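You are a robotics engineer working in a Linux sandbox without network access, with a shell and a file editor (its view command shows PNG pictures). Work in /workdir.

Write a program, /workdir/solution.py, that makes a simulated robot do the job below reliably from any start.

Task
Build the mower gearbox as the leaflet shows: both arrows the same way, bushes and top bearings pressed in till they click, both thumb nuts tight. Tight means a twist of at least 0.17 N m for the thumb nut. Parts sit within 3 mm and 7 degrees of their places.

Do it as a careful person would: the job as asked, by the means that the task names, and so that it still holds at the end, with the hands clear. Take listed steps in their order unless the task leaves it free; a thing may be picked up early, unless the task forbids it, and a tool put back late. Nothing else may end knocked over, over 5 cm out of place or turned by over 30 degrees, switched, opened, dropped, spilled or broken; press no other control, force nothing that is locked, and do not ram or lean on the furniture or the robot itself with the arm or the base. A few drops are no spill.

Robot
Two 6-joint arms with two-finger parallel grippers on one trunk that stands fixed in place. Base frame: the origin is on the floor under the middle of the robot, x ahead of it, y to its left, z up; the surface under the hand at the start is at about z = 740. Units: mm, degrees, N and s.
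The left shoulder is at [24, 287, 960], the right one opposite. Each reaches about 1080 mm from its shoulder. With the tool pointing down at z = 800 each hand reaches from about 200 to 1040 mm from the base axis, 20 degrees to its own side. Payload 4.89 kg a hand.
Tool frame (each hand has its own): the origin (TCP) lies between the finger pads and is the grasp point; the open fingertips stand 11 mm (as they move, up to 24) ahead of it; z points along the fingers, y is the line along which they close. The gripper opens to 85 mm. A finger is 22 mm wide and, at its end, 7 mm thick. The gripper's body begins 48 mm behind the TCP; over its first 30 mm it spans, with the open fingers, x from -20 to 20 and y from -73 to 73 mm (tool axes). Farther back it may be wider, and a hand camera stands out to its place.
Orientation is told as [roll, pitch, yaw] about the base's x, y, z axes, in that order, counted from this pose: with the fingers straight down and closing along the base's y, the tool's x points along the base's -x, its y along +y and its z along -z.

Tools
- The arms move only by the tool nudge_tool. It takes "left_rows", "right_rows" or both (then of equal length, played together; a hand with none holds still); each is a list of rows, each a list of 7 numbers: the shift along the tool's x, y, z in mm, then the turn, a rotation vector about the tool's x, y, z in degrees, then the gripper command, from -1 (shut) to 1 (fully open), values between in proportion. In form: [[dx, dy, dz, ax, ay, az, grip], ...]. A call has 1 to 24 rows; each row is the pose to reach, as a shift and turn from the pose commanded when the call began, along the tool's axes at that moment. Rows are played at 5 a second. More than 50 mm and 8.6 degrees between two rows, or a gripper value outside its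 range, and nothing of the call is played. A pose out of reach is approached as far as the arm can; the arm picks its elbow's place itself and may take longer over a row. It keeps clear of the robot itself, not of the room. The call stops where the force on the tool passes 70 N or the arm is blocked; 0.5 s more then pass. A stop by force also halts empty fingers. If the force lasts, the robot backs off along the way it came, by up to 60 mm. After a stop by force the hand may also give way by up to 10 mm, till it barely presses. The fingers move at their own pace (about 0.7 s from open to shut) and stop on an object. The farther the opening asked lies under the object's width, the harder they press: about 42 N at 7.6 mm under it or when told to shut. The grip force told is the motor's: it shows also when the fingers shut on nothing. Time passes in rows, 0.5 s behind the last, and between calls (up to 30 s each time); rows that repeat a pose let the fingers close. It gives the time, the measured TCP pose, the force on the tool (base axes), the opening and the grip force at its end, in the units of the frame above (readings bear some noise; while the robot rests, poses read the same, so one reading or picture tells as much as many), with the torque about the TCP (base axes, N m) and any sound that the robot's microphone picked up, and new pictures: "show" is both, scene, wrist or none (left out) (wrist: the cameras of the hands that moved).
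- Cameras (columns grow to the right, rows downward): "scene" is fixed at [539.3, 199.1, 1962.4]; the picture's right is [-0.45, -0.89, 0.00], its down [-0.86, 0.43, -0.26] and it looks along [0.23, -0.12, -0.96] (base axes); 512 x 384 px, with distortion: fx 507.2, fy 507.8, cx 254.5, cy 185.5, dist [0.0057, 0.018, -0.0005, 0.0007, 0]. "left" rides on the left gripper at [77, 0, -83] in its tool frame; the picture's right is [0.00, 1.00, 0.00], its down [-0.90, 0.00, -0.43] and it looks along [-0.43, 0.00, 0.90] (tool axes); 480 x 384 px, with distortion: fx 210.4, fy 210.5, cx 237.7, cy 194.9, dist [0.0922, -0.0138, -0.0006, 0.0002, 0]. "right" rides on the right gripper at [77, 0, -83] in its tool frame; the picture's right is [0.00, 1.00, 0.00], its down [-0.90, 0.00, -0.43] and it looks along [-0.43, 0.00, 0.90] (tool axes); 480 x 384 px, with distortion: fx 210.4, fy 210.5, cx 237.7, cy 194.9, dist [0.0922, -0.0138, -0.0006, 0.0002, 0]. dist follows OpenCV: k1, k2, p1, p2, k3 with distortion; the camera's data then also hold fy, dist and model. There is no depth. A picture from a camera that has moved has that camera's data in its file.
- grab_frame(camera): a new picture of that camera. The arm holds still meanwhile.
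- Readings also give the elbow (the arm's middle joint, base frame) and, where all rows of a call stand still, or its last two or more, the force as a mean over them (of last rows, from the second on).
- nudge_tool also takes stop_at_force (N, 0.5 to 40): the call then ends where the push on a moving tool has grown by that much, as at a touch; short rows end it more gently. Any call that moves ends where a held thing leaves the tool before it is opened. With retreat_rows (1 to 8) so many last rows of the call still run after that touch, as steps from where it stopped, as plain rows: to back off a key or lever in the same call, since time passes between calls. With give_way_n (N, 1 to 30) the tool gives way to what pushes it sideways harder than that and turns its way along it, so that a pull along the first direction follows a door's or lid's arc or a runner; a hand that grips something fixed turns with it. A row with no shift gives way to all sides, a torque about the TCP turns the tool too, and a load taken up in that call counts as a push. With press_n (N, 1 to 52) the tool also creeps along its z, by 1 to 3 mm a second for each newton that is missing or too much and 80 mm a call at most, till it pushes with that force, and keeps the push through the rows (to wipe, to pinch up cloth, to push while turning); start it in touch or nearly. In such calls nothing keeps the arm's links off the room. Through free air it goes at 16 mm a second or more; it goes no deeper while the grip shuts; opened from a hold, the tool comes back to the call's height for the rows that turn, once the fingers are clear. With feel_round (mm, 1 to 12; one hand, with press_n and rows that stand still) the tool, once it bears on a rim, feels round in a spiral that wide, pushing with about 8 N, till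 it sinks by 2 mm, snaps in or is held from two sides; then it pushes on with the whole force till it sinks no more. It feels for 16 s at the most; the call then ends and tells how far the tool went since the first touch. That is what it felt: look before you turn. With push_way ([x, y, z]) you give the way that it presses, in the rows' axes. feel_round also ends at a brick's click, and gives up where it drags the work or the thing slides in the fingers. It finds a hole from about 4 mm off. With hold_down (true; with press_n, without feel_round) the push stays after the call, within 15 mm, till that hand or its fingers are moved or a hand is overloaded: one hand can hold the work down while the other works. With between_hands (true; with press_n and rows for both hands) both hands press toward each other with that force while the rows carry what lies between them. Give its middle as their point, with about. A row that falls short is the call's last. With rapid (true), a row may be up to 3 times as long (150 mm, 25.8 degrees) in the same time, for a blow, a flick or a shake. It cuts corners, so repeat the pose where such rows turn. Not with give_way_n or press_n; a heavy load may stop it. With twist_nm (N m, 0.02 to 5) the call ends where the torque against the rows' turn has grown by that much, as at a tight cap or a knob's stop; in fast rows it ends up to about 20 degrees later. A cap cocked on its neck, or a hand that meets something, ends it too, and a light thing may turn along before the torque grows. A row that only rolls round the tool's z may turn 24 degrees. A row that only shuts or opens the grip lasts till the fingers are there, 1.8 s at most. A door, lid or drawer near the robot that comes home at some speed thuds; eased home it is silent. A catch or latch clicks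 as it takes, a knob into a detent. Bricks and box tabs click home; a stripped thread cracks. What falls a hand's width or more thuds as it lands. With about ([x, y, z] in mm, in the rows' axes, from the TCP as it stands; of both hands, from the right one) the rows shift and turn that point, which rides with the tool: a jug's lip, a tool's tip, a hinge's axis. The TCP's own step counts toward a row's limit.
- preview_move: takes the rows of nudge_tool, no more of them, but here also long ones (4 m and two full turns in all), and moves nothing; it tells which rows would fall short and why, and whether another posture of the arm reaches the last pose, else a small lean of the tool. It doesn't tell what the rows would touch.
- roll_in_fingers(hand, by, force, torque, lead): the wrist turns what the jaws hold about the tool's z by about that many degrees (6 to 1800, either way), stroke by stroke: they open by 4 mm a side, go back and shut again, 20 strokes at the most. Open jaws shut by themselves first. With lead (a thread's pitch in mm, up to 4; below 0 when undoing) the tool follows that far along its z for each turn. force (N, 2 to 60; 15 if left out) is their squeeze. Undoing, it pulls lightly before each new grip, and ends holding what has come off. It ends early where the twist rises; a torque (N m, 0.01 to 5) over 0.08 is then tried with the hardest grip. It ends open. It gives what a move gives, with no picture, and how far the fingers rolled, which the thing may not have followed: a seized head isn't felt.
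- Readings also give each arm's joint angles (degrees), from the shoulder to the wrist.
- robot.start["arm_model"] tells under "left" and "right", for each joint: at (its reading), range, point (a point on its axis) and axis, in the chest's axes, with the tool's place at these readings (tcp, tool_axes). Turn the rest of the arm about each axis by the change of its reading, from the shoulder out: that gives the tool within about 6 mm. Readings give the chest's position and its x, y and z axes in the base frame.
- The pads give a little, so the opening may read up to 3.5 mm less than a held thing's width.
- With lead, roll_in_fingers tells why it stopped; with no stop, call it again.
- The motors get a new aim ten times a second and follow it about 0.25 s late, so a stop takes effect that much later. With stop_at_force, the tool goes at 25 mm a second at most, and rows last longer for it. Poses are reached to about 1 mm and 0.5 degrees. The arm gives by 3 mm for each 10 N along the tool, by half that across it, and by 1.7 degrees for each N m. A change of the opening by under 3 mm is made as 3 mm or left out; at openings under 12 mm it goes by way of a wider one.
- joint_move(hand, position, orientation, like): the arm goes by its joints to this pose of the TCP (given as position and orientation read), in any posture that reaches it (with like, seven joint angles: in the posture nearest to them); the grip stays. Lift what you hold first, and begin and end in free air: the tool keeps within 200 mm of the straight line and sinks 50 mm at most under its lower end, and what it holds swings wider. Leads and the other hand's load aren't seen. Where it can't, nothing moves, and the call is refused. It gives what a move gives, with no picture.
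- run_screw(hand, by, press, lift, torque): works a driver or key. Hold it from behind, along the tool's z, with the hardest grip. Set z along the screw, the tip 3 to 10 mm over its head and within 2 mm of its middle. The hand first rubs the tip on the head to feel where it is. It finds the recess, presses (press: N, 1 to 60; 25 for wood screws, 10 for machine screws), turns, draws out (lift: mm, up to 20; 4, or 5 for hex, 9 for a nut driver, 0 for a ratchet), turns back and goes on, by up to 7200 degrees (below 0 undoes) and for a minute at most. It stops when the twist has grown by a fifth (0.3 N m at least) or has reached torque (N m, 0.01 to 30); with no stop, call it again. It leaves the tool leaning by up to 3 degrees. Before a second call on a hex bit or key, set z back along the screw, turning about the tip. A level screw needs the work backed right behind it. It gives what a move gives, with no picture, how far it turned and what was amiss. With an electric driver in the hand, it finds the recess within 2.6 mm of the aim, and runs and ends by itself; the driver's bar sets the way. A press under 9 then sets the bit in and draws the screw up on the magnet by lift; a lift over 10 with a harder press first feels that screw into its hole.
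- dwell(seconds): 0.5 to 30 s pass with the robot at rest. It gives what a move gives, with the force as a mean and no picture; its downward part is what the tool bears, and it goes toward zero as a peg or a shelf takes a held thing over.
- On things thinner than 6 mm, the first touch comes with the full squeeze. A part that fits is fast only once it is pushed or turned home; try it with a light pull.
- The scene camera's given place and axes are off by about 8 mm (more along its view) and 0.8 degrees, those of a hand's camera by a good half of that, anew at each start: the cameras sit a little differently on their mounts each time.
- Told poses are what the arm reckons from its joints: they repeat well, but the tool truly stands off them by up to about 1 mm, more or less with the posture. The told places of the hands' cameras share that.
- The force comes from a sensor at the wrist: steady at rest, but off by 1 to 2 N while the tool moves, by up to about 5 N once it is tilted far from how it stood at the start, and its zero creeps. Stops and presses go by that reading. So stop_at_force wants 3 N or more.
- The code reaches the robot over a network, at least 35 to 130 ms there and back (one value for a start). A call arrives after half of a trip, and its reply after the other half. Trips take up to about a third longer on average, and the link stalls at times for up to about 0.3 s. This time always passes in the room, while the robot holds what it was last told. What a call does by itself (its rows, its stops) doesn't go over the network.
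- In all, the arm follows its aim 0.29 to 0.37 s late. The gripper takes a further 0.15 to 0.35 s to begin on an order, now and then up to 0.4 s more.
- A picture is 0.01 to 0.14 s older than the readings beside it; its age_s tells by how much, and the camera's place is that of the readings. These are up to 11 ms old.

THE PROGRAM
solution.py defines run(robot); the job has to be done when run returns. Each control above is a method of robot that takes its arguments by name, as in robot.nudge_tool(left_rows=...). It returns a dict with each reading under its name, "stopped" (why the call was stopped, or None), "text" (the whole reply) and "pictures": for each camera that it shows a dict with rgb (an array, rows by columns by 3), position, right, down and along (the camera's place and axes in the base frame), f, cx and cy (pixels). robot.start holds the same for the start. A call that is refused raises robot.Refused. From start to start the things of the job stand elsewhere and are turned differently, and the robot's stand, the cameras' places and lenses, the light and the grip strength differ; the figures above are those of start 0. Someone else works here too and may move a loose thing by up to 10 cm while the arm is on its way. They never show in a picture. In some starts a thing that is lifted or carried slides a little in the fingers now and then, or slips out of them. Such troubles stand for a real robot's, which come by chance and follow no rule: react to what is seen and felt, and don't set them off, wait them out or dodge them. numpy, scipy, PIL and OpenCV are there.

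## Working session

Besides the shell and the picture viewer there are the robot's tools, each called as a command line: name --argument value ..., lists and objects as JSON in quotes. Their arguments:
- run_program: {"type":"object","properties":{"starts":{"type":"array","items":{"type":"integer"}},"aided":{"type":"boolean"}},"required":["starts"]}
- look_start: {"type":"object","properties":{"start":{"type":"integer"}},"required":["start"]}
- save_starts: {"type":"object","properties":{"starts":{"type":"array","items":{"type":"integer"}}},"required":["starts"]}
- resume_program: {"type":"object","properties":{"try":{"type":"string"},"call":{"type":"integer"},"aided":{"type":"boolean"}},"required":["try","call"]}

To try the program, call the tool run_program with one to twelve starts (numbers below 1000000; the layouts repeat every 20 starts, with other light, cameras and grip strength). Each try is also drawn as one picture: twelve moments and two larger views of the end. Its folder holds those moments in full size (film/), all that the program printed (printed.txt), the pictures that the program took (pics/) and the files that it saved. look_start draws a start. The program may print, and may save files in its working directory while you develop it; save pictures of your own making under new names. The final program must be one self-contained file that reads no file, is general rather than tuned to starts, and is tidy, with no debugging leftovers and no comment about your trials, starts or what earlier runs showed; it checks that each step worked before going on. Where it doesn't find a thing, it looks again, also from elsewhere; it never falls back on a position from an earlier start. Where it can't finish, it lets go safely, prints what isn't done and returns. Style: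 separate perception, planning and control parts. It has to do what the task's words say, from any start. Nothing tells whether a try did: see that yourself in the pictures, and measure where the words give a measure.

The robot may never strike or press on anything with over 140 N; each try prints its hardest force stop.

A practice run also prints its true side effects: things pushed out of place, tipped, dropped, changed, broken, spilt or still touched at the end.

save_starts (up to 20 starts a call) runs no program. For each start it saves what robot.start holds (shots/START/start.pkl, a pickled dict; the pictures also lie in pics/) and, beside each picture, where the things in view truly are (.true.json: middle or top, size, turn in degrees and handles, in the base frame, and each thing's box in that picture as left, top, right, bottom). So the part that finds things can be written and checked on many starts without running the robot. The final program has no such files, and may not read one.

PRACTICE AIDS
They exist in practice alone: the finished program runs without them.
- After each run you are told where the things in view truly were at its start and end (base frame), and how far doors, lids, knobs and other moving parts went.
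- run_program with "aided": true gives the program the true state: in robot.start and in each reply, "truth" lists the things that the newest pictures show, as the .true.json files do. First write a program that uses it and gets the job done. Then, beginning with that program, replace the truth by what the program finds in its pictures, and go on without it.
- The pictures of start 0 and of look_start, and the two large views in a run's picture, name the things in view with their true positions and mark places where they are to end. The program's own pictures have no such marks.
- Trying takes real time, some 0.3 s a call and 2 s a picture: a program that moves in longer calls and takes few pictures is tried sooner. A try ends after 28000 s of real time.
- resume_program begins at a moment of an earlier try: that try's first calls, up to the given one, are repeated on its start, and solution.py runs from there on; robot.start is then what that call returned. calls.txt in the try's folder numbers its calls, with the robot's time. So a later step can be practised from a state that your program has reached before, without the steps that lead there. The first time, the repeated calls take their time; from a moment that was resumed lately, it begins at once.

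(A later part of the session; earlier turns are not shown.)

```bash
cd /workdir; grep -n "STEP\|FORCED\|PRINT" runs/029_start1/notes.txt | sed -n 1,60p | cut -c1-200; awk '/STEP short shaft/{c++} c>=2' runs/029_start1/notes.txt | cut -c1-330 | head -70
```

```text
1:[0 0] STEP stock-taking cpu 0
5:[91 131] STEP base cpu 25
17:[126 218] STEP bush cpu 29
25:[151 259] STEP bush cpu 30
29:[165 283] FORCED SLIP bush foot [776.47   3.27 767.9 ] w 0.0 local [ 0.2   0.32 27.9 ]
30:[168 288] PRINT bush: the bush has slipped out of the fingers
50:[259 496] STEP bush cpu 69
59:[287 542] STEP dowel cpu 70
64:[302 572] FORCED SLIP dowel foot [771.11  83.8  844.6 ] w 0.0 local [ 81.06   2.33 104.6 ]
65:[305 576] PRINT dowel: the dowel has slipped out of the fingers
78:[354 665] STEP dowel cpu 77
86:[381 721] FORCED SLIP dowel foot [839.62 -83.56 774.2 ] w 0.0 local [-90.78 -59.67  34.2 ]
87:[384 725] PRINT dowel: the dowel has slipped out of the fingers
104:[466 898] STEP long shaft cpu 98
108:[481 929] FORCED SLIP long shaft foot [812.56 114.45 775.59] w 0.0 local [110.27 -39.39  35.59]
109:[484 934] PRINT long shaft: the long shaft has slipped out of the fingers
121:[526 1049] STEP short shaft cpu 179
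126:[541 1079] FORCED SLIP short shaft foot [793.63  16.04 812.3 ] w 0.0 local [ 12.63 -16.72  72.3 ]
127:[544 1083] PRINT short shaft: the short shaft has slipped out of the fingers
143:[604 1242] STEP short shaft cpu 246
146:[612 1255] PRINT short shaft: the short shaft is not where it was
154:[640 1342] FORCED SLIP short shaft foot [808.25 -21.03 786.34] w 0.0 local [-25.52 -30.01  46.34]
155:[643 1346] PRINT short shaft: the short shaft has slipped out of the fingers
164:[727 1541] PRINT short shaft: the fingers did not find the short shaft
168:[742 1579] PRINT short shaft: there is no way to take the short shaft
172:[756 1619] PRINT short shaft: there is no way to take the short shaft
176:[770 1657] PRINT short shaft: there is no way to take the short shaft
180:[786 1702] PRINT short shaft: there is no way to take the short shaft
189:[860 1858] PRINT short shaft: there is no way to take the short shaft
194:[882 1916] PRINT short shaft: there is no way to take the short shaft
204:[958 2082] PRINT short shaft: there is no way to take the short shaft
214:[1038 2253] PRINT short shaft: there is no way to take the short shaft
225:[1121 2457] PRINT short shaft: there is no way to take the short shaft
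226:[1121 2457] PRINT SKIPPED short shaft it went wrong too often
227:[1121 2457] PRINT Stopped: it went wrong too often. Not done: short shaft, spacer, large gear, double gear, small gear, cover, thumb nut, thumb nut, top bearing, top bearing, top bearing, pulley, 
228:[1122 2464] PRINT clock 2464.0 cpu 728
[604 1242] STEP short shaft cpu 246
[610 1250]   body [777.2    3.2  740.39] 92.27 moved [-0.43  0.13  0.39] 0.08 0.72 295
[612 1255]   locate short shaft None moved False
[612 1255] PRINT short shaft: the short shaft is not where it was
[621 1273]   body [1027.69  169.93  740.34] 111.81 moved [0.1  0.12 0.34] -0.01 0.86 308
[621 1273]   rack Frame(place=array([1027.69,  169.93,  740.  ]), yaw=111.81171199354566) Frame(place=array([1027.6 ,  169.81,  740.  ]), yaw=111.81848585048965)
[621 1273]   strays short shaft 3 last [1042.56  132.8   746.  ] [('short shaft [1041.8  131.3  746. ] yaw 0 tilt 0', 0.32, 1.07), ('short shaft [1038.2  201.   743.3] yaw 297 tilt 70', 0.44, 0.9), ('short shaft [1057.3  153.5  742.9] yaw 107 tilt 69', 0.42, 0.86)]
[627 1316]   examined 3 short shaft [1041.6  132.5  746. ] yaw 0 tilt 0 0.37 1.16 truth ([1042.0, 134.0, 783.0], 0)
[632 1325]   body [777.28   3.32 740.4 ] 92.2 moved [0.08 0.12 0.4 ] -0.07 0.72 294
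[634 1328]   locate short shaft [1041.99  132.92  746.  ] moved [0.43 0.37 0.  ]
[637 1334]   picked left short shaft yaw 141 tilt -36 lean 0 w 9.9 [-1.8 -0.8 -1.5] tips 56.0
[640 1342] FORCED SLIP short shaft foot [808.25 -21.03 786.34] w 0.0 local [-25.52 -30.01  46.34]
[643 1346] PRINT short shaft: the short shaft has slipped out of the fingers
[652 1360]   rack None Frame(place=array([1027.69,  169.93,  740.  ]), yaw=111.81171199354566)
[652 1360]   strays short shaft 3 last [808.62 -20.98 740.  ] [('short shaft [ 781.5 -334.5  740. ] yaw 251 tilt 59', 0.49, 0.86), ('short shaft [715.  169.2 741.1] yaw 89 tilt 58', 0.34, 0.78)]
[660 1406]   examined 3 short shaft [ 785. -348.  740.] yaw 245 tilt 71 0.22 0.33 truth ([1054.0, -192.0, 745.0], 90)
[666 1419]   examined 3 short shaft [713.5 173.5 740. ] yaw 92 tilt 91 0.24 0.24 truth ([777.0, 4.0, 784.0], 180)
[715 1488]   body [1027.77  170.05  740.07] 111.8 moved [0.07 0.12 0.07] -0.01 0.9 219
[715 1488]   rack Frame(place=array([1027.77,  170.05,  740.  ]), yaw=111.79995882722652) Frame(place=array([1027.69,  169.93,  740.  ]), yaw=111.81171199354566)
[715 1488]   strays short shaft 24 last [808.62 -20.98 740.  ] [('short shaft [1054.5 -191.5  740.5] yaw 66 tilt 88', 0.61, 1.4), ('short shaft [1038.5  203.   740.9] yaw 296 tilt 69', 0.36, 0.93), ('short shaft [ 811.2 -483.2  781.6] yaw 69 tilt 88', 0.3, 0.81)]
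[720 1529]   examined 2 short shaft [1054.5 -191.2  740. ] yaw 66 tilt 88 0.71 1.5 truth ([1054.0, -192.0, 745.0], 90)
[727 1541] PRINT short shaft: the fingers did not find the short shaft
[738 1564]   rack None Frame(place=array([1027.77,  170.05,  740.  ]), yaw=111.79995882722652)
[738 1564]   strays short shaft 3 last [1054.5  -191.25  740.  ] [('short shaft [1056.  -186.2  740.3] yaw 70 tilt 91', 0.65, 1.3), ('short shaft [1049.2 -204.8  740.3] yaw 69 tilt 89', 0.38, 0.97)]
[742 1579]   examined 2 short shaft [1056.  -186.8  740. ] yaw 69 tilt 92 0.7 1.37 truth ([1056.0, -186.0, 745.0], 90)
[742 1579] PRINT short shaft: there is no way to take the short shaft
[752 1603]   rack None Frame(place=array([1027.77,  170.05,  740.  ]), yaw=111.79995882722652)
[752 1603]   strays short shaft 3 last [1056.   -186.75  740.03] [('short shaft [1056.  -186.5  741.5] yaw 70 tilt 90', 0.64, 1.18), ('short shaft [1051.  -200.2  740.5] yaw 70 tilt 90', 0.42, 1.05), ('short shaft [1061.8 -173.2  740. ] yaw 68 tilt 91', 0.37, 0.94)]
[756 1619]   examined 2 short shaft [1056.2 -186.5  741.5] yaw 69 tilt 90 0.68 1.22 truth ([1056.0, -186.0, 745.0], 90)
[756 1619] PRINT short shaft: there is no way to take the short shaft
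[766 1643]   rack None Frame(place=array([1027.77,  170.05,  740.  ]), yaw=111.79995882722652)
[766 1643]   strays short shaft 3 last [1056.25 -186.5   741.5 ] [('short shaft [1056.2 -185.8  741.3] yaw 69 tilt 90', 0.65, 1.06), ('short shaft [1051. -200.  740.] yaw 70 tilt 88', 0.42, 1.04), ('short shaft [1061.8 -173.   740. ] yaw 68 tilt 91', 0.36, 0.92)]
[770 1657]   examined 2 short shaft [1056.2 -186.   741. ] yaw 69 tilt 87 0.7 1.13 truth ([1056.0, -186.0, 745.0], 90)
[770 1657] PRINT short shaft: there is no way to take the short shaft
[780 1681]   rack None Frame(place=array([1027.77,  170.05,  740.  ]), yaw=111.79995882722652)
[780 1681]   strays short shaft 3 last [1056.25 -186.    741.04] [('short shaft [1051.2 -199.5  740.2] yaw 69 tilt 90', 0.42, 1.05), ('short shaft [1056.2 -186.   740.5] yaw 70 tilt 91', 0.65, 0.93), ('short shaft [1062.2 -172.5  740. ] yaw 68 tilt 91', 0.35, 0.91)]
[786 1702]   examined 3 short shaft [1053. -195.  740.] yaw 69 tilt 88 0.51 1.05 truth ([1056.0, -186.0, 745.0], 90)
[786 1702] PRINT short shaft: there is no way to take the short shaft
[796 1726]   rack None Frame(place=array([1027.77,  170.05,  740.  ]), yaw=111.79995882722652)
[796 1726]   strays short shaft 3 last [1053. -195.  740.] [('short shaft [1056.2 -186.   740.8] yaw 69 tilt 92', 0.65, 0.93), ('short shaft [1047.8 -208.5  740. ] yaw 69 tilt 89', 0.35, 0.9)]
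[800 1741]   examined 2 short shaft [1056.2 -186.   741.3] yaw 69 tilt 90 0.7 1.01 truth ([1056.0, -186.0, 745.0], 90)
[804 1746]   examined 2 short shaft [1049.5 -204.   741.8] yaw 69 tilt 92 0.41 0.97 truth ([1056.0, -186.0, 745.0], 90)
[853 1813]   body [1027.49  169.95  740.14] 111.8 moved [-0.28 -0.1   0.14] 0.0 0.8 264
[853 1813]   rack Frame(place=array([1027.49,  169.95,  740.  ]), yaw=111.80343557025716) Frame(place=array([1027.77,  170.05,  740.  ]), yaw=111.79995882722652)
[853 1813]   strays short shaft 24 last [1053. -195.  740.] [('short shaft [1059.8 -179.5  740. ] yaw 68 tilt 88', 0.41, 1.07), ('short shaft [1047.2 -208.5  741.8] yaw 70 tilt 91', 0.29, 0.66), ('short shaft [1038.   206.5  742.9] yaw 99 tilt 69', 0.35, 0.75)]
[860 1858]   examined 3 short shaft [1056.5 -185.5  741.3] yaw 69 tilt 89 0.65 1.07 truth ([1056.0, -186.0, 745.0], 90)
[860 1858] PRINT short shaft: there is no way to take the short shaft
[870 1883]   rack None Frame(place=array([1027.49,  169.95,  740.  ]), yaw=111.80343557025716)
[870 1883]   strays short shaft 3 last [1056.5  -185.5   741.26] [('short shaft [1051.2 -199.   740. ] yaw 69 tilt 88', 0.41, 0.93), ('short shaft [1062. -172.  740.] yaw 68 tilt 91', 0.36, 0.91), ('short shaft [1056.2 -185.8  740. ] yaw 70 tilt 91', 0.64, 0.81)]
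[876 1903]   examined 3 short shaft [1053.  -194.5  741. ] yaw 69 tilt 89 0.5 0.93 truth ([1056.0, -186.0, 745.0], 90)
[882 1916]   examined 3 short shaft [1060.5 -176.2  740. ] yaw 68 tilt 95 0.46 1.08 truth ([1056.0, -186.0, 745.0], 90)
[882 1916] PRINT short shaft: there is no way to take the short shaft
[892 1940]   rack None Frame(place=array([1027.49,  169.95,  740.  ]), yaw=111.80343557025716)
[892 1940]   strays short shaft 3 last [1060.5  -176.25  740.  ] [('short shaft [1056.  -186.2  740.8] yaw 70 tilt 91', 0.65, 0.81), ('short shaft [1046.5 -211.8  740.5] yaw 69 tilt 89', 0.3, 0.71)]
[896 1957]   examined 2 short shaft [1056.5 -185.8  740. ] yaw 68 tilt 90 0.71 0.91 truth ([1056.0, -186.0, 745.0], 90)
[898 1960]   examined 4 short shaft [1051.8 -198.2  740.5] yaw 70 tilt 91 0.45 0.96 truth ([1056.0, -186.0, 745.0], 90)
[947 2026]   body [1027.56  170.06  740.17] 111.8 moved [0.07 0.11 0.17] -0.01 0.79 252
[947 2026]   rack Frame(place=array([1027.56,  170.06,  740.  ]), yaw=111.79806631207795) Frame(place=array([1027.49,  169.95,  740.  ]), yaw=111.80343557025716)
[947 2026]   strays short shaft 24 last [1060.5  -176.25  740.  ] [('short shaft [1056.2 -185.2  741.3] yaw 69 tilt 88', 0.62, 0.88), ('short shaft [1046.  -213.8  742.2] yaw 70 tilt 90', 0.32, 0.84), ('short shaft [ 812.2 -480.2  781.4] yaw 67 tilt 90', 0.35, 0.92)]
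[952 2070]   examined 2 short shaft [1051.  -200.2  740. ] yaw 70 tilt 91 0.44 0.97 truth ([1056.0, -186.0, 745.0], 90)
[958 2082]   examined 3 short shaft [ 808.2 -481.   777.9] yaw 64 tilt 88 0.43 0.91 truth ([1056.0, -186.0, 745.0], 90)
[958 2082] PRINT short shaft: there is no way to take the short shaft
[968 2107]   rack None Frame(place=array([1027.56,  170.06,  740.  ]), yaw=111.79806631207795)
[968 2107]   strays short shaft 3 last [1051.   -200.25  740.  ] [('short shaft [1056.2 -186.2  740.8] yaw 69 tilt 91', 0.66, 0.83), ('short shaft [1046.  -213.8  740. ] yaw 69 tilt 89', 0.3, 0.7)]
[972 2123]   examined 2 short shaft [1056.  -186.5  740. ] yaw 69 tilt 93 0.68 0.87 truth ([1056.0, -186.0, 745.0], 90)
[976 2131]   examined 2 short shaft [1047.2 -209.2  740. ] yaw 69 tilt 90 0.36 0.92 truth ([1056.0, -186.0, 745.0], 90)
[1025 2198]   body [1027.78  170.14  740.12] 111.79 moved [0.22 0.08 0.12] -0.01 0.91 222
[1025 2198]   rack Frame(place=array([1027.78,  170.14,  740.  ]), yaw=111.79105946953887) Frame(place=array([1027.56,  170.06,  740.  ]), yaw=111.79806631207795)
[1025 2198]   strays short shaft 24 last [1051.   -200.25  740.  ] [('short shaft [1056.5 -185.5  741.8] yaw 69 tilt 89', 0.59, 0.9), ('short shaft [1046.  -213.8  741.5] yaw 69 tilt 90', 0.31, 0.75), ('short shaft [1038.8  203.   740.9] yaw 296 tilt 69', 0.36, 0.93)]
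[1031 2235]   examined 3 short shaft [1037.   201.8  743.8] yaw 293 tilt 71 0.48 1.02 truth ([777.0, 4.0, 784.0], 180)
```

```bash
cd /workdir; cat src/24_plans.py
```

```text
# ----------------------------------------------------------------------------------------------
# Planning: routes, looks, grasps and places
# ----------------------------------------------------------------------------------------------

TILTS = (0, -10, -19, -28, -36, -44)
STEEPEST_MOUNT = 20
LEAST_TILT, MOST_TILT = -52, 38


def plan_route(reach, start, goal, openings, obstacles):
    """The lowest clear way up, across and down for an empty hand. Gives the three legs as lists of poses, or None."""
    goal, routes = reach.unwound(goal), []
    for height in max(start.position[2], goal.position[2]) + np.arange(0, 240, 12):
        corners = [start, start.at_height(height), goal.at_height(height), goal]
        legs = [[reach.nearest(pose) for pose in line(a, b, step, 19)] for a, b, step in zip(corners, corners[1:], (40, 65, 35))]
        poses = [start] + sum(legs, [])
        aside = [pose for a, b in zip(poses, poses[1:]) for pose in line(a, b, 12, 7)
                 if all(apart(pose.position, end.position) + abs(pose.yaw - end.yaw) + abs(pose.tilt - end.tilt) > 3 for end in (start, goal))]
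        routes.append((room(reach, aside, openings, obstacles, least=6), legs))
        if routes[-1][0] >= 14:
            break
    gap, legs = max(routes, key=lambda route: route[0])
    return legs if gap >= 6 else None


def plan_carry(reach, start, goal, hold, obstacles):
    """Like plan_route, for a loaded hand. The way is slow and keeps low, so that a part that slips out stays on the bench."""
    goal, levels = reach.unwound(goal), min(start.position[2], goal.position[2]) + np.arange(0, 300, 10)
    track = [start] + line(start, goal.at_height(start.position[2]), 18, 10)
    needed = np.array([next((z for z in levels if room(reach, [reach.nearest(pose.at_height(z))], hold.width, obstacles, hold, floor=BENCH_Z + 18) >= 14), np.nan)
                       for pose in track])
    needed[[0, -1]] = np.maximum(needed[[0, -1]], [start.position[2], goal.position[2]])
    if np.isnan(needed).any():
        return None
    steps = np.abs(np.subtract.outer(*2 * [np.arange(len(track))]))
    across = [pose.at_height(z) for pose, z in zip(track, (needed - 22 * np.maximum(steps - 1, 0)).max(1))]
    return [[reach.nearest(pose) for pose in leg] for leg in (line(start, across[0], 20), across[1:], line(across[-1], goal, 20))]


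def plan_look(reach, target, yaw, tilt, distances, opening, obstacles, slants=(-6, 0, 9, 18), free_sight=False):
    """A pose so turned whose camera sees the target as squarely and nearly as may be. Gives its cost and the pose."""
    options = sorted((abs(slant + tilt) + 0.2 * (distance - distances[0]), distance, slant) for distance in distances for slant in slants)
    higher = obstacles[obstacles[:, 2] > target[2] + 8] - target
    higher = higher[np.hypot(higher[:, 0], higher[:, 1]) > 14]
    for cost, distance, slant in options:
        pose = sighting(target, distance, yaw, tilt, slant)
        if reach.holds(pose) and room(reach, [pose], opening, obstacles) >= 14:
            way = (pose.position + pose.axes @ EYE_IN_TOOL - target) / distance
            if not free_sight or np.linalg.norm(np.cross(higher, way), axis=1).min(initial=99) > 12:
                return cost, pose
    return None


def plan_overviews(arms, target, obstacles, close=False):
    """Arms and poses for pictures round a point, the best one first and the others from other sides."""
    distances, slants = ((150, 175, 200), (25, 34)) if close else ((220, 260), (18, 30))
    options = []
    for arm, turn, tilt in itertools.product(arms, np.arange(-160, 161, 20), (0, -15, -30, -44)):
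        look = plan_look(arm.reach, target, arm.reach.azimuth(target) + turn, tilt, distances, FULL_OPENING, obstacles, slants=slants, free_sight=close)
        if look and look[1].position[2] > BENCH_Z + 55:
            eye = look[1].position + look[1].axes @ EYE_IN_TOOL
            distance = np.linalg.norm(eye - target)
            options.append((0.3 * abs(tilt) + 0.2 * distance + 25 * arm.parked, arm, look[1], (eye - target) / distance))
    chosen = []
    while options and len(chosen) < 3:
        def cost(option):
            return option[0] - 120 * min([0.65] + [np.linalg.norm(option[3] - other[3]) for other in chosen])

        chosen.append(options.pop(int(np.argmin([cost(option) for option in options]))))
    return [(arm, pose) for _, arm, pose, _ in sorted(chosen, key=lambda option: (option[1].parked, option[1].reach.unwound(option[2]).yaw))]


@dataclass
class Grasp:
    """A way to take a thing: with which arm, how, and from where to look at it first."""
    cost: float
    arm: object
    hold: Hold
    yaw: float
    look: Pose = None
    along: float = BODY_MIDDLE    # where the base or the cover is taken
    turn: float = 0.0             # how far a fallen part is then turned towards upright


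def cheapest(grasps):
    return min(filter(None, grasps), key=lambda grasp: grasp.cost, default=None)


def effort(arm, yaw, gap):
    return 4 * max(14 - gap, 0) + 0.04 * abs(yaw - arm.pose.yaw) + 10 * arm.parked


def plan_grasp(arms, part, holds, obstacles, usable=lambda arm, hold: True):
    """The best grasp of a standing part, with the first of the holds that its place allows."""
    top = part.foot + part.kind.height * UP
    for hold in holds:
        grasps = []
        for arm in arms:
            yaws = arm.reach.azimuth(part.foot) + np.arange(-165, 166, 15)
            gaps = [(yaw, gap) for yaw in yaws if (gap := room_to_descend(arm.reach, hold, part.foot, yaw, obstacles)) >= 4]
            for yaw, gap in gaps if gaps and usable(arm, hold) else []:
                look = (plan_look(arm.reach, top, yaw, hold.tilt, (135, 160, 190), hold.opening, obstacles, free_sight=True)
                        or plan_look(arm.reach, top, yaw, hold.tilt, (220,), hold.opening, obstacles))
                if look:
                    grasps.append(Grasp(abs(hold.tilt) + look[0] + effort(arm, yaw, gap), arm, hold, yaw, look[1]))
        if grasps:
            return cheapest(grasps)
    return None


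def square_grasps(part, turning):
    """The holds across a fallen part's axis, each with the tool's yaw, the turn towards upright that it allows, and a cost."""
    kind = part.kind
    ways = [(part.yaw, part.tilt), (part.yaw + 180, -part.tilt)]
    if kind.alike_both_ways:
        ways += [(part.yaw + 180, 180 - part.tilt), (part.yaw, part.tilt - 180)]
    if part.tilt == 180:
        ways = itertools.product(np.arange(0, 360, 20), (180, -180))
    for yaw, lean in ways:
        turn = float(np.clip(lean, -90, 90)) * turning
        alongs = (0, 15, 28) if kind in SHAFTS and abs(lean) < 93 else (0,)
        for tilt in np.unique(np.linspace(LEAST_TILT + max(turn, 0), MOST_TILT + min(turn, 0), 7).round()):
            hold = turning_hold(kind, tilt, round(lean, 1), round(turn, 1))
            for along in alongs if hold else ():
                yield hold.slid(along), yaw, turn, 0.5 * (abs(tilt) + abs(tilt - turn) + abs(lean - turn) + along)


def rough_grasps(part):
    """The holds that are not square to a fallen part's axis: the fingers push it straight as they shut."""
    kind = part.kind
    for askew, tilt in itertools.product(np.arange(7.5, 360, 7.5), TILTS):
        cos, sin, _ = np.abs(heading(askew))
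        width = 2 * kind.radius * (cos if kind in RINGS else 1 / max(cos, 0.1)) + min(kind.height, 30) * sin
        if width < 72 and (kind in RINGS or sin < 0.6):
            hold = Hold(kind, width, np.array([np.clip(tilt / 3, -9, 9), 0, 0]), tilt, part.tilt, width - 8)
            yield replace(hold, middle=hold.middle + Pose(UP, 0.0, tilt).axes[2] * (hold.tips - 1.8)), part.yaw + askew, 0.0, abs(tilt) + 60 * sin


def best_with_room(arms, part, options, obstacles, plays=(8.0, 4.0)):
    grasps = []
    for (hold, yaw, turn, cost), arm in itertools.product(options, arms):
        for play in plays:
            gap = room_to_descend(arm.reach, replace(hold, play=play), part.foot, yaw, obstacles)
            if gap >= 3:
                grasps.append(Grasp(cost + effort(arm, yaw, gap) + 8 * (8 - play), arm, replace(hold, play=play), yaw, turn=turn))
                break
    return cheapest(grasps)


def plan_turn(arms, part, obstacles):
    """A grasp of a fallen part with which it can be turned towards upright, or at least be carried to a better place."""
    options = square_grasps(part, True), square_grasps(part, False), rough_grasps(part)
    return next(filter(None, (best_with_room(arms, part, each, obstacles) for each in options)), None)


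def plan_mount(reach, scene, seat, hold, part):
    """The tool's yaw for putting a part into its seat, and the pose from which to measure the gearbox first."""
    base, options = scene.base, []
    obstacles, others, foot = scene.obstacles(), scene.obstacles(part), base.point(seat.along, 0, seat.height)
    on_axis = np.linalg.norm((others - foot)[:, :2], axis=1) < 5.5
    thinned = np.where(on_axis[:, None], others * UP + foot * [1, 1, 0], others) - 3 * UP
    target = base.point(0.6 * seat.along, 0, DECK_TOP + scene.covered * COVER_TOP)
    for turn in np.arange(0, 360, 15):
        yaw, askew = base.yaw + turn, abs((turn + 90) % 180 - 90)
        swings = (0, -16, 16) if seat.teeth else (0,)
        if all(reach.holds(hold.pose(foot + rise * UP, yaw + swing)) for swing in swings for rise in (0, seat.entries[0] - seat.height + 10)):
            gap = room_to_descend(reach, hold, foot, yaw, thinned)
            look = gap >= 4 and plan_look(reach, target, yaw, hold.tilt, (185, 210, 235, 260, 290), hold.opening, obstacles, (0, 8, 16))
            if look:
                options.append((0.3 * askew + look[0] + 4 * max(12 - gap, 0), yaw, look[1]))
    return min(options, key=lambda option: option[0])[1:] if options else None


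def plan_press(arms, scene, seat):
    """The first of the arms that can press on a part upright, its yaw, and a pose from which to measure the gearbox."""
    base, obstacles = scene.base, scene.obstacles()
    over = base.point(seat.along, 0, seat.height + seat.kind.height + 60)
    for arm in arms:
        poses = [arm.reach.unwound(Pose(over, base.yaw + turn)) for turn in (0, 180)]
        for pose in sorted(poses, key=lambda pose: abs(pose.yaw - arm.pose.yaw)):
            if arm.reach.holds(pose, 18):
                target = base.point(0.6 * seat.along, 0, DECK_TOP + scene.covered * COVER_TOP)
                look = plan_look(arm.reach, target, pose.yaw, 0, (185, 210, 240, 270), 32, obstacles, slants=(0, 8, 16, 24))
                if look:
                    return arm, pose.yaw, look[1]
    return None


def plan_set_down(arm, scene, takers, banned=None):
    """A free spot for the part in the hand, where one of the takers reaches it well. Gives the spot and the tool's yaw."""
    obstacles, hold = scene.obstacles(), replace(arm.hold, play=8.0)

    def can_be_turned_up(spot, yaw):
        laid = Part(hold.kind, spot, yaw, hold.lean)
        return not hold.lean or all(best_with_room(takers, laid, square_grasps(replace(laid, yaw=yaw + off), True), obstacles, (12.0,)) for off in (0, -15, 15))

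    spots = np.array([(x, y, BENCH_Z) for x in np.arange(BENCH_FRONT + 50, 900, 12) for y in np.arange(-570, 571, 12)])
    gaps = cKDTree(obstacles[:, :2]).query(spots[:, :2])[0] - hold.kind.radius
    tall = cKDTree(obstacles[obstacles[:, 2] > BENCH_Z + 40, :2]).query(spots[:, :2])[0]
    allowed = ~banned(spots, hold.kind.radius) if banned else True
    may_fall = hold.lean != 0 or hold.kind in SHAFTS
    for spacing in (60, 45, 26) if may_fall else (26,):
        free = allowed & (gaps > spacing) & (tall > spacing + 45) & (spots[:, 0] > BENCH_FRONT + 2 * spacing - 10)
        for spot in sorted(spots[free], key=lambda spot: apart(spot, arm.position) + 1.5 * max(BENCH_FRONT + 120 - spot[0], 0)):
            if any(taker.reach.solve(Pose(spot + 120 * UP))[0] >= 32 + 20 * may_fall for taker in takers):
                for yaw in sorted(arm.reach.azimuth(spot) + np.arange(-160, 161, 20), key=lambda yaw: abs(yaw - arm.pose.yaw)):
                    if room_to_descend(arm.reach, hold, spot, yaw, obstacles) >= 7 and can_be_turned_up(spot, yaw):
                        return spot, yaw
    return None


def swept_gap(points, frame, half, shift):
    """How near a sliding body comes to each point."""
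    return np.min([beside(points - t * shift, frame, half) for t in np.linspace(0, 1, 2 + int(np.linalg.norm(shift) / 12))], 0)


def plan_slides(frame, half, suits, fixed, movable):
    """Shifts that bring the base or the cover to a place that suits, the easiest first, each with the parts in its way."""
    fixed = fixed[beside(fixed, frame, half) < 330]
    fixed = fixed[np.unique(np.round(fixed[:, :2] / 5), axis=0, return_index=True)[1]]
    feet, radii = np.array([part.foot for part in movable]).reshape(-1, 3), np.array([part.kind.radius for part in movable])
    fixed_gap, loose_gap = np.minimum(beside(fixed, frame, half) - 2, 12), np.minimum(beside(feet, frame, half) - radii - 1, 12)
    slides = []
    for shift in level_grid(260, 10):
        moved = frame.moved(shift)
        front = min(moved.point(BODY_MIDDLE + x, y)[0] for x in (-half[0], half[0]) for y in (-half[1], half[1]))
        if front > BENCH_FRONT + 10 and (beside(fixed, moved, half) > 22).all() and suits(moved):
            if (swept_gap(fixed, frame, half, shift) >= fixed_gap).all():
                blocking = (swept_gap(feet, frame, half, shift) - radii < loose_gap) | (beside(feet, moved, half) - radii < 16)
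                slides.append((100 * blocking.sum() + np.linalg.norm(shift), shift, list(itertools.compress(movable, blocking))))
    return [slide[1:] for slide in sorted(slides, key=lambda slide: slide[0])]


def builders(arms, base, bend):
    """The arms that reach both studs with the tool upright."""
    poses = [Pose(base.point(along, 0, STUD_TOP + 45)) for along in STUDS]
    return [arm for arm in arms if all(arm.reach.solve(pose)[0] >= bend for pose in poses)]


def plan_body_grasp(arms, body, frame, alongs, steepest, obstacles, usable):
    """The best grasp across the base or the cover, at one of these places along it."""
    top = frame.point(BODY_MIDDLE, 0, body.height)
    for tilt in (tilt for tilt in (0, -8, 8, -16, 16, -24, -32, -40) if abs(tilt) <= steepest):
        hold, grasps = upright_hold(body, tilt), []
        for arm, along, yaw in itertools.product(arms, alongs, (frame.yaw, frame.yaw + 180)):
            gap = room_to_descend(arm.reach, hold, frame.point(along), yaw, obstacles)
            if gap >= 5 and usable(arm, hold, frame.point(along), yaw):
                look = plan_look(arm.reach, top, yaw, tilt, (200, 230, 260), hold.opening, obstacles, slants=(-4, 4, 12, 20))
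                grasps.append(Grasp((look[0] if look else 40) + 0.3 * abs(along - BODY_MIDDLE) + 3 * max(12 - gap, 0), arm, hold, yaw, look and look[1], along))
        for grasp in sorted(grasps, key=lambda grasp: grasp.cost):
            looks = [grasp.look] if grasp.look else [pose for _, pose in plan_overviews([grasp.arm], top, obstacles)]
            if looks:
                return replace(grasp, look=looks[0])
    return None


def survey_poses(arm, shift):
    """Three rows of poses from which a hand's camera sees its half of the bench."""
    ys = np.array((590, 410, 230, 50) if arm.outward > 0 else (-560, -390, -220, -60)) + shift[1]

    def facing_out(x, y, z, tilt):
        return eye_at([x + shift[0], y, z], arm.reach.azimuth(np.array([x - 40.0, y, 900])) + 160 * arm.outward, tilt)

    poses = [eye_at([685 + shift[0], y, 990], 0, -10) for y in ys]
    poses += [facing_out(810, y, 990, -12) for y in ys[::-1]] + [facing_out(930, y, 1015, -28) for y in ys]
    return [arm.reach.nearest(pose, 20) for pose in poses]


def calibration_poses(arm, target):
    """Poses that show the base from all round, so that the camera's mount can be told from the base's place."""
    poses = []
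    for roll, side in ((155, -1), (155, 1), (80, 1), (80, -1), (0, -1), (0, 1), (-80, 1), (-80, -1), (-155, -1), (-155, 1)):
        yaw = arm.reach.azimuth(target) + arm.outward * roll
        pose = sighting(target, 230, yaw, -20 if abs(roll) > 100 else 0, 22).moved(70 * side * heading(yaw + 90))
        poses.append(arm.reach.nearest(pose.at_height(max(pose.position[2], 884)), 22))
    return poses
```

```bash
cd /workdir; awk '/STEP dowel/{c++} c==1' runs/029_start2/notes.txt | cut -c1-360 | head -60; echo; awk '/STEP short shaft/{c++} c>=1' runs/029_start4/notes.txt | cut -c1-360 | tail -n +1 | head -75
```

```text
[402 783] STEP dowel cpu 109
[408 791]   body [785.23 -62.23 740.28] 238.87 moved [0.06 0.31 0.28] 0.03 0.66 141
[410 794]   locate dowel [637.01 117.   740.  ] moved [ 0.18 -0.25  0.  ]
[413 800]   picked left dowel yaw -121 tilt 0 lean 0 w 12.0 [-0.4 -0.8 -0.4] tips 13.2
[416 808] FORCED SLIP dowel foot [720.55 -88.66 823.5 ] w 0.0 local [ 56.06 -41.71  83.5 ]
[419 812] PRINT dowel: the dowel has slipped out of the fingers
[428 825]   strays dowel 3 last [720.55 -88.66 740.  ] [('dowel [627. -46. 740.] yaw 102 tilt 94', 0.28, 0.75), ('dowel [716.  162.5 740. ] yaw 100 tilt 80', 0.48, 0.78), ('dowel [ 621.8 -273.2  740. ] yaw 156 tilt 84', 0.25, 0.63)]
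[434 840]   examined 3 dowel [624.  -46.5 740. ] yaw 94 tilt 99 0.24 0.57 truth ([697.0, -32.0, 767.0], 0)
[440 852]   examined 3 dowel [715.  165.8 740. ] yaw 102 tilt 84 0.25 0.63 truth ([728.0, 17.0, 751.0], 0)
[490 924]   strays dowel 24 last [720.55 -88.66 740.  ] [('dowel [713.8 169.2 740. ] yaw 106 tilt 86', 0.31, 0.8), ('dowel [ 735.2 -661.5  740. ] yaw 160 tilt 100', 0.28, 0.73)]
[497 948]   examined 3 dowel [ 734.8 -663.5  740. ] yaw 169 tilt 86 0.3 0.77 truth ([697.0, -32.0, 767.0], 0)
[503 960]   strays dowel 3 last [720.55 -88.66 740.  ] [('dowel [628.2 -47.2 740. ] yaw 100 tilt 96', 0.3, 0.78), ('dowel [911.5  85.8 740. ] yaw 0 tilt 0', 0.3, 0.79), ('dowel [ 623.5 -274.   740. ] yaw 149 tilt 90', 0.29, 0.74)]
[510 982]   examined 3 dowel [914.5  91.  740. ] yaw 0 tilt 0 0.11 -0.41 truth ([728.0, 17.0, 751.0], 0)
[516 995]   examined 3 dowel [ 620.2 -275.8  740. ] yaw 102 tilt 99 0.22 0.51 truth ([697.0, -32.0, 767.0], 0)
[524 1015] PRINT dowel: the fingers did not find the dowel
[535 1039]   strays dowel 3 last [ 734.75 -663.5   740.  ] [('dowel [ 735.2 -663.5  740. ] yaw 164 tilt 82', 0.36, 0.83), ('dowel [ 728.2 -561.   740.5] yaw 160 tilt 89', 0.3, 0.61)]
[541 1054]   examined 3 dowel [ 735.8 -664.   740. ] yaw 169 tilt 75 0.33 0.73 truth ([697.0, -32.0, 767.0], 0)
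[547 1065]   examined 3 dowel [ 728.8 -558.   740. ] yaw 98 tilt 99 0.26 0.44 truth ([697.0, -32.0, 767.0], 0)
[596 1134]   strays dowel 24 last [ 734.75 -663.5   740.  ] [('dowel [715.2 166.2 740. ] yaw 102 tilt 86', 0.32, 0.84)]
[603 1155]   examined 3 dowel [714.2 166.2 740. ] yaw 100 tilt 88 0.19 0.5 truth ([728.0, 17.0, 751.0], 0)
[610 1171]   strays dowel 3 last [ 734.75 -663.5   740.  ] [('dowel [ 735.5 -663.5  740. ] yaw 164 tilt 82', 0.33, 0.78)]
[659 1241]   strays dowel 24 last [ 734.75 -663.5   740.  ] [('dowel [ 736.  -661.2  740. ] yaw 164 tilt 82', 0.32, 0.72), ('dowel [715.  165.2 740. ] yaw 102 tilt 92', 0.27, 0.66)]
[667 1268] PRINT dowel: the fingers did not find the dowel
[678 1292]   strays dowel 3 last [ 735.75 -664.    740.  ] [('dowel [ 736.5 -663.8  740. ] yaw 166 tilt 90', 0.32, 0.61)]
[684 1307]   examined 3 dowel [ 735.2 -663.8  740. ] yaw -6 tilt 96 0.33 0.67 truth ([697.0, -32.0, 767.0], 0)
[733 1376]   strays dowel 24 last [ 735.75 -664.    740.  ] [('dowel [713.5 169.  740. ] yaw 109 tilt 85', 0.32, 0.82)]
[739 1394]   examined 3 dowel [714.  165.8 740. ] yaw 100 tilt 79 0.23 0.57 truth ([728.0, 17.0, 751.0], 0)
[746 1409]   strays dowel 3 last [ 735.75 -664.    740.  ] [('dowel [ 736.  -663.5  740. ] yaw 164 tilt 89', 0.31, 0.6)]
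[795 1479]   strays dowel 24 last [ 735.75 -664.    740.  ] [('dowel [715.  166.5 740. ] yaw 104 tilt 89', 0.32, 0.86), ('dowel [ 730.  -558.5  740. ] yaw 94 tilt 96', 0.34, 0.66)]
[802 1503]   examined 3 dowel [ 729.8 -558.5  740. ] yaw 94 tilt 99 0.3 0.6 truth ([697.0, -32.0, 767.0], 0)
[809 1518] PRINT dowel: the fingers did not find the dowel
[820 1543]   strays dowel 3 last [ 735.25 -663.75  740.  ] [('dowel [ 829.  -508.5  740. ] yaw 120 tilt 80', 0.29, 0.63)]
[826 1558]   examined 3 dowel [ 838.  -509.8  740. ] yaw 26 tilt 92 0.18 0.27 truth ([697.0, -32.0, 767.0], 0)
[875 1626]   strays dowel 24 last [ 735.25 -663.75  740.  ] [('dowel [715.5 164.8 740. ] yaw 104 tilt 91', 0.27, 0.67), ('dowel [1020.   558.5  740. ] yaw 4 tilt 98', 0.3, 0.6)]
[882 1647]   examined 3 dowel [714. 165. 740.] yaw 104 tilt 90 0.23 0.62 truth ([728.0, 17.0, 751.0], 0)
[888 1660]   examined 3 dowel [1014.5  553.5  740. ] yaw 80 tilt 82 0.23 0.43 truth ([728.0, 17.0, 751.0], 0)
[895 1677]   strays dowel 3 last [ 735.25 -663.75  740.  ] [('dowel [ 829.8 -506.8  740. ] yaw 120 tilt 80', 0.3, 0.65)]
[901 1692]   examined 3 dowel [ 830.8 -501.5  740. ] yaw 134 tilt 96 0.19 0.31 truth ([697.0, -32.0, 767.0], 0)
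[950 1760]   strays dowel 24 last [ 735.25 -663.75  740.  ] [('dowel [713.5 169.  740. ] yaw 109 tilt 85', 0.31, 0.78)]
[950 1760] PRINT SKIPPED dowel the dowel cannot be found

[478 998] STEP short shaft cpu 199
[484 1005]   body [788.55 -55.13 739.53] 55.94 moved [ 0.38  0.09 -0.47] 0.02 0.76 227
[486 1008]   locate short shaft [909.95 151.55 746.  ] moved [0.97 0.43 0.  ]
[489 1015]   picked left short shaft yaw -114 tilt 0 lean 0 w 9.9 [0.8 0.2 1.2] tips 56.0
[493 1027]   lowered 7.0 end 2.5 yaw 236 F [1.  0.3 0.7] w 9.9
[495 1030] STEP short shaft cpu 200
[501 1038]   body [787.65 -56.03 740.  ] 55.92 moved [-0.9 -0.9  0. ] -0.02 0.73 254
[503 1042]   locate short shaft [902.7  191.12 746.  ] moved [0.78 0.63 0.  ]
[506 1049]   picked left short shaft yaw -126 tilt 0 lean 0 w 9.5 [0.9 0.6 1.6] tips 56.5
[509 1058]    !! left nudge_tool [763.9, -91.8, 894.3] [1.0, 0.7, 0.9] 0.0 ['thud, thud']  []
[509 1058] FORCED SLIP short shaft foot [763.92 -91.5  813.5 ] w 0.0 local [-42.67  -0.22  73.5 ]
[512 1062] PRINT short shaft: the short shaft has slipped out of the fingers
[521 1076]   rack None Frame(place=array([901.92, 190.49, 740.  ]), yaw=100.17679810276441)
[521 1076]   strays short shaft 3 last [763.92 -91.5  740.  ] [('short shaft [ 799.5 -330.2  741.7] yaw 217 tilt 69', 0.58, 0.85), ('short shaft [ 794.  -315.5  741.5] yaw 308 tilt 56', 0.32, 0.79), ('short shaft [ 753.8 -316.8  740. ] yaw 80 tilt 59', 0.34, 0.74)]
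[529 1123]   examined 3 short shaft [ 809.5 -339.8  795.8] yaw 0 tilt 0 0.13 -0.17 truth ([788.0, -56.0, 784.0], 0)
[535 1135]   examined 3 short shaft [ 801.8 -310.   791.9] yaw 178 tilt 93 0.38 0.29 truth ([788.0, -56.0, 784.0], 0)
[584 1205]   body [901.96 190.65 740.22] 100.15 moved [0.04 0.16 0.22] -0.02 0.89 291
[584 1205]   rack Frame(place=array([901.96, 190.65, 740.  ]), yaw=100.15343847874499) Frame(place=array([901.92, 190.49, 740.  ]), yaw=100.17679810276441)
[584 1205]   strays short shaft 24 last [763.92 -91.5  740.  ] [('short shaft [ 798.8 -353.5  781.4] yaw -3 tilt 89', 0.37, 0.81), ('short shaft [919.8 220.  740.2] yaw 288 tilt 69', 0.4, 0.84), ('short shaft [854.   32.5 744.3] yaw 144 tilt 89', 0.44, 0.64)]
[591 1252]   examined 3 short shaft [ 798.2 -352.8  779.1] yaw -3 tilt 89 0.37 0.77 truth ([788.0, -56.0, 784.0], 0)
[598 1275]   examined 3 short shaft [913.8 219.2 740. ] yaw 273 tilt 68 0.37 0.76 truth ([788.0, -56.0, 784.0], 0)
[604 1288]   rack None Frame(place=array([901.96, 190.65, 740.  ]), yaw=100.15343847874499)
[604 1288]   strays short shaft 3 last [763.92 -91.5  740.  ] [('short shaft [ 799.2 -333.   740. ] yaw 330 tilt 68', 0.62, 0.9), ('short shaft [ 790.2 -320.   743.2] yaw 308 tilt 60', 0.37, 0.75)]
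[611 1334]   examined 3 short shaft [ 801.  -340.8  792.1] yaw 178 tilt 92 0.32 0.22 truth ([788.0, -56.0, 784.0], 0)
[617 1348]   examined 3 short shaft [ 799.2 -310.5  792.1] yaw 179 tilt 92 0.37 0.33 truth ([788.0, -56.0, 784.0], 0)
[620 1353]   locate pulley [ 718.91 -415.63  740.  ] moved [-0.17 -1.03  0.  ]
[623 1359]   picked right pulley yaw 124 tilt 0 lean 0 w 21.7 [ 0.1  0.5 -0.5] tips 15.8
[627 1368]   lowered 0.0 end -3.5 yaw 122 F [ 0.4  0.4 -0.8] w 21.7
[629 1371]   set down [ 753. -498.  740.] 122 0
[632 1376]   locate top bearing [ 790.98 -243.58  740.  ] moved [-0.63 -0.18  0.  ]
[635 1382]   picked right top bearing yaw 108 tilt 0 lean 0 w 24.3 [-0.2  0.4 -0.1] tips 8.9
[639 1390]   lowered -0.2 end -3.5 yaw 107 F [-0.3  0.   0. ] w 24.3
[641 1393]   set down [ 801. -198.  740.] 107 0
[641 1393] PRINT short shaft: there is no way to take the short shaft
[652 1419]   rack None Frame(place=array([901.96, 190.65, 740.  ]), yaw=100.15343847874499)
[652 1419]   strays short shaft 3 last [ 798.25 -352.75  779.11] [('short shaft [ 800.8 -354.2  740.9] yaw 177 tilt 55', 0.33, 0.84), ('short shaft [ 781.3 -158.   740. ] yaw 71 tilt 68', 0.58, 0.76), ('short shaft [ 776.8 -172.5  741.4] yaw 199 tilt 57', 0.35, 0.72)]
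[658 1460]   examined 3 short shaft [ 801.  -352.5  741.5] yaw 174 tilt 54 0.3 0.72 truth ([788.0, -56.0, 784.0], 0)
[664 1474]   examined 3 short shaft [ 778.3 -149.8  743. ] yaw 57 tilt 93 0.35 0.43 truth ([788.0, -56.0, 784.0], 0)
[713 1544]   body [901.72 190.68 739.79] 100.04 moved [-0.24  0.04 -0.21] -0.12 0.92 288
[713 1544]   rack Frame(place=array([901.72, 190.68, 740.  ]), yaw=100.0351912192957) Frame(place=array([901.96, 190.65, 740.  ]), yaw=100.15343847874499)
[713 1544]   strays short shaft 24 last [ 798.25 -352.75  779.11] [('short shaft [ 867.2 -366.2  742.2] yaw 167 tilt 68', 0.4, 0.86), ('short shaft [ 796.  -352.8  780.4] yaw 173 tilt 92', 0.35, 0.65), ('short shaft [585.5 101.5 740. ] yaw 89 tilt 90', 0.33, 0.69)]
[720 1588]   examined 3 short shaft [ 865.  -367.5  744.9] yaw 170 tilt 69 0.5 1.06 truth ([788.0, -56.0, 784.0], 0)
[720 1588] PRINT short shaft: there is no way to take the short shaft
[730 1617]   rack None Frame(place=array([901.72, 190.68, 740.  ]), yaw=100.0351912192957)
[730 1617]   strays short shaft 3 last [ 865.  -367.5  744.9] [('short shaft [ 787.5 -166.   740.2] yaw 204 tilt 58', 0.33, 0.98), ('short shaft [ 807.5 -355.2  783.9] yaw 0 tilt 88', 0.3, 0.61)]
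[736 1657]   examined 3 short shaft [ 774.8 -156.3  744. ] yaw 54 tilt 89 0.44 0.5 truth ([788.0, -56.0, 784.0], 0)
[742 1670]   examined 3 short shaft [ 802.8 -358.2  741.2] yaw 186 tilt 58 0.33 0.67 truth ([788.0, -56.0, 784.0], 0)
[791 1738]   body [901.85 190.54 740.22] 100.05 moved [ 0.13 -0.14  0.22] 0.01 0.89 282
[791 1738]   rack Frame(place=array([901.85, 190.54, 740.  ]), yaw=100.0483457703383) Frame(place=array([901.72, 190.68, 740.  ]), yaw=100.0351912192957)
[791 1738]   strays short shaft 24 last [ 865.  -367.5  744.9] [('short shaft [ 802.5 -354.8  785.1] yaw 178 tilt 92', 0.31, 0.73), ('short shaft [ 812.5 -356.   784.6] yaw 180 tilt 91', 0.31, 0.68), ('short shaft [921.8 220.5 741.2] yaw 291 tilt 71', 0.38, 0.67)]
[798 1786]   examined 3 short shaft [ 805.8 -352.8  781.1] yaw -2 tilt 89 0.34 0.69 truth ([788.0, -56.0, 784.0], 0)
[804 1800]   examined 3 short shaft [ 799.5 -353.8  781.6] yaw -2 tilt 90 0.37 0.67 truth ([788.0, -56.0, 784.0], 0)
[810 1814]   rack None Frame(place=array([901.85, 190.54, 740.  ]), yaw=100.0483457703383)
[810 1814]   strays short shaft 3 last [ 865.  -367.5  744.9] [('short shaft [ 789.8 -161.5  740. ] yaw 200 tilt 58', 0.55, 1.19), ('short shaft [ 775.8 -178.5  740. ] yaw 82 tilt 61', 0.44, 0.91), ('short shaft [ 806.5 -354.2  781.1] yaw -2 tilt 91', 0.33, 0.77)]
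[816 1855]   examined 3 short shaft [ 778.3 -150.8  744.3] yaw 54 tilt 91 0.46 0.54 truth ([788.0, -56.0, 784.0], 0)
[822 1870]   examined 3 short shaft [ 768.3 -165.   744.3] yaw 52 tilt 89 0.26 0.03 truth ([788.0, -56.0, 784.0], 0)
[871 1941]   body [901.95 190.68 740.18] 100.14 moved [0.1  0.14 0.18] 0.1 0.88 291
[871 1941]   rack Frame(place=array([901.95, 190.68, 740.  ]), yaw=100.14407260760436) Frame(place=array([901.85, 190.54, 740.  ]), yaw=100.0483457703383)
[871 1941]   strays short shaft 24 last [ 865.  -367.5  744.9] [('short shaft [919.5 220.2 741.1] yaw 286 tilt 70', 0.39, 0.86), ('short shaft [ 801.2 -353.8  781.1] yaw -2 tilt 89', 0.36, 0.68)]
[877 1984]   examined 3 short shaft [913.8 219.2 740.2] yaw 273 tilt 69 0.36 0.77 truth ([788.0, -56.0, 784.0], 0)
[880 1990]   locate thumb nut [825.23 172.14 740.  ] moved [ 1.03 -0.52  0.  ]
[883 1996]   picked left thumb nut yaw 157 tilt 0 lean 0 w 23.6 [0.6 0.8 0.3] tips 4.0
[887 2005]   lowered 0.0 end -3.5 yaw 149 F [1.4 0.8 0.7] w 23.6
[889 2008]   set down [777. 150. 740.] 149 0
[889 2008] PRINT short shaft: there is no way to take the short shaft
[898 2023]   body [902.26 190.64 739.17] 100.07 moved [ 0.31 -0.03 -0.83] -0.07 0.86 316
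[898 2023]   rack Frame(place=array([902.26, 190.64, 740.  ]), yaw=100.07445203241618) Frame(place=array([901.95, 190.68, 740.  ]), yaw=100.14407260760436)
[898 2023]   strays short shaft 3 last [913.75 219.25 740.18] [('short shaft [853.5  34.5 744.5] yaw 144 tilt 91', 0.67, 1.06), ('short shaft [927.5 169.5 742.7] yaw 95 tilt 69', 0.34, 0.79), ('short shaft [918.  219.8 743. ] yaw 282 tilt 71', 0.38, 0.71)]
[904 2064]   examined 3 short shaft [852.8  33.8 742.8] yaw 146 tilt 90 0.52 0.81 truth ([788.0, -56.0, 784.0], 0)
[910 2078]   examined 3 short shaft [926.5 169.2 764.8] yaw 100 tilt 92 0.33 0.71 truth ([788.0, -56.0, 784.0], 0)
[960 2151]   body [901.7  190.76 739.99] 100.06 moved [-0.56  0.12 -0.01] -0.01 0.89 278
[960 2151]   rack Frame(place=array([901.7 , 190.76, 740.  ]), yaw=100.06292392194645) Frame(place=array([902.26, 190.64, 740.  ]), yaw=100.07445203241618)
[960 2151]   strays short shaft 24 last [913.75 219.25 740.18] [('short shaft [924.8 170.2 764.8] yaw 100 tilt 92', 0.36, 0.85), ('short shaft [585.8  99.5 740. ] yaw 89 tilt 91', 0.34, 0.72), ('short shaft [770.5  -1.8 743.3] yaw 55 tilt 92', 0.44, 0.62)]
[967 2195]   examined 3 short shaft [583.2  97.8 740. ] yaw 88 tilt 87 0.3 0.37 truth ([444.0, -35.0, 5.0], 90)
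[973 2207]   examined 3 short shaft [770.2  -0.8 740. ] yaw 57 tilt 94 0.59 0.78 truth ([788.0, -56.0, 784.0], 0)
```

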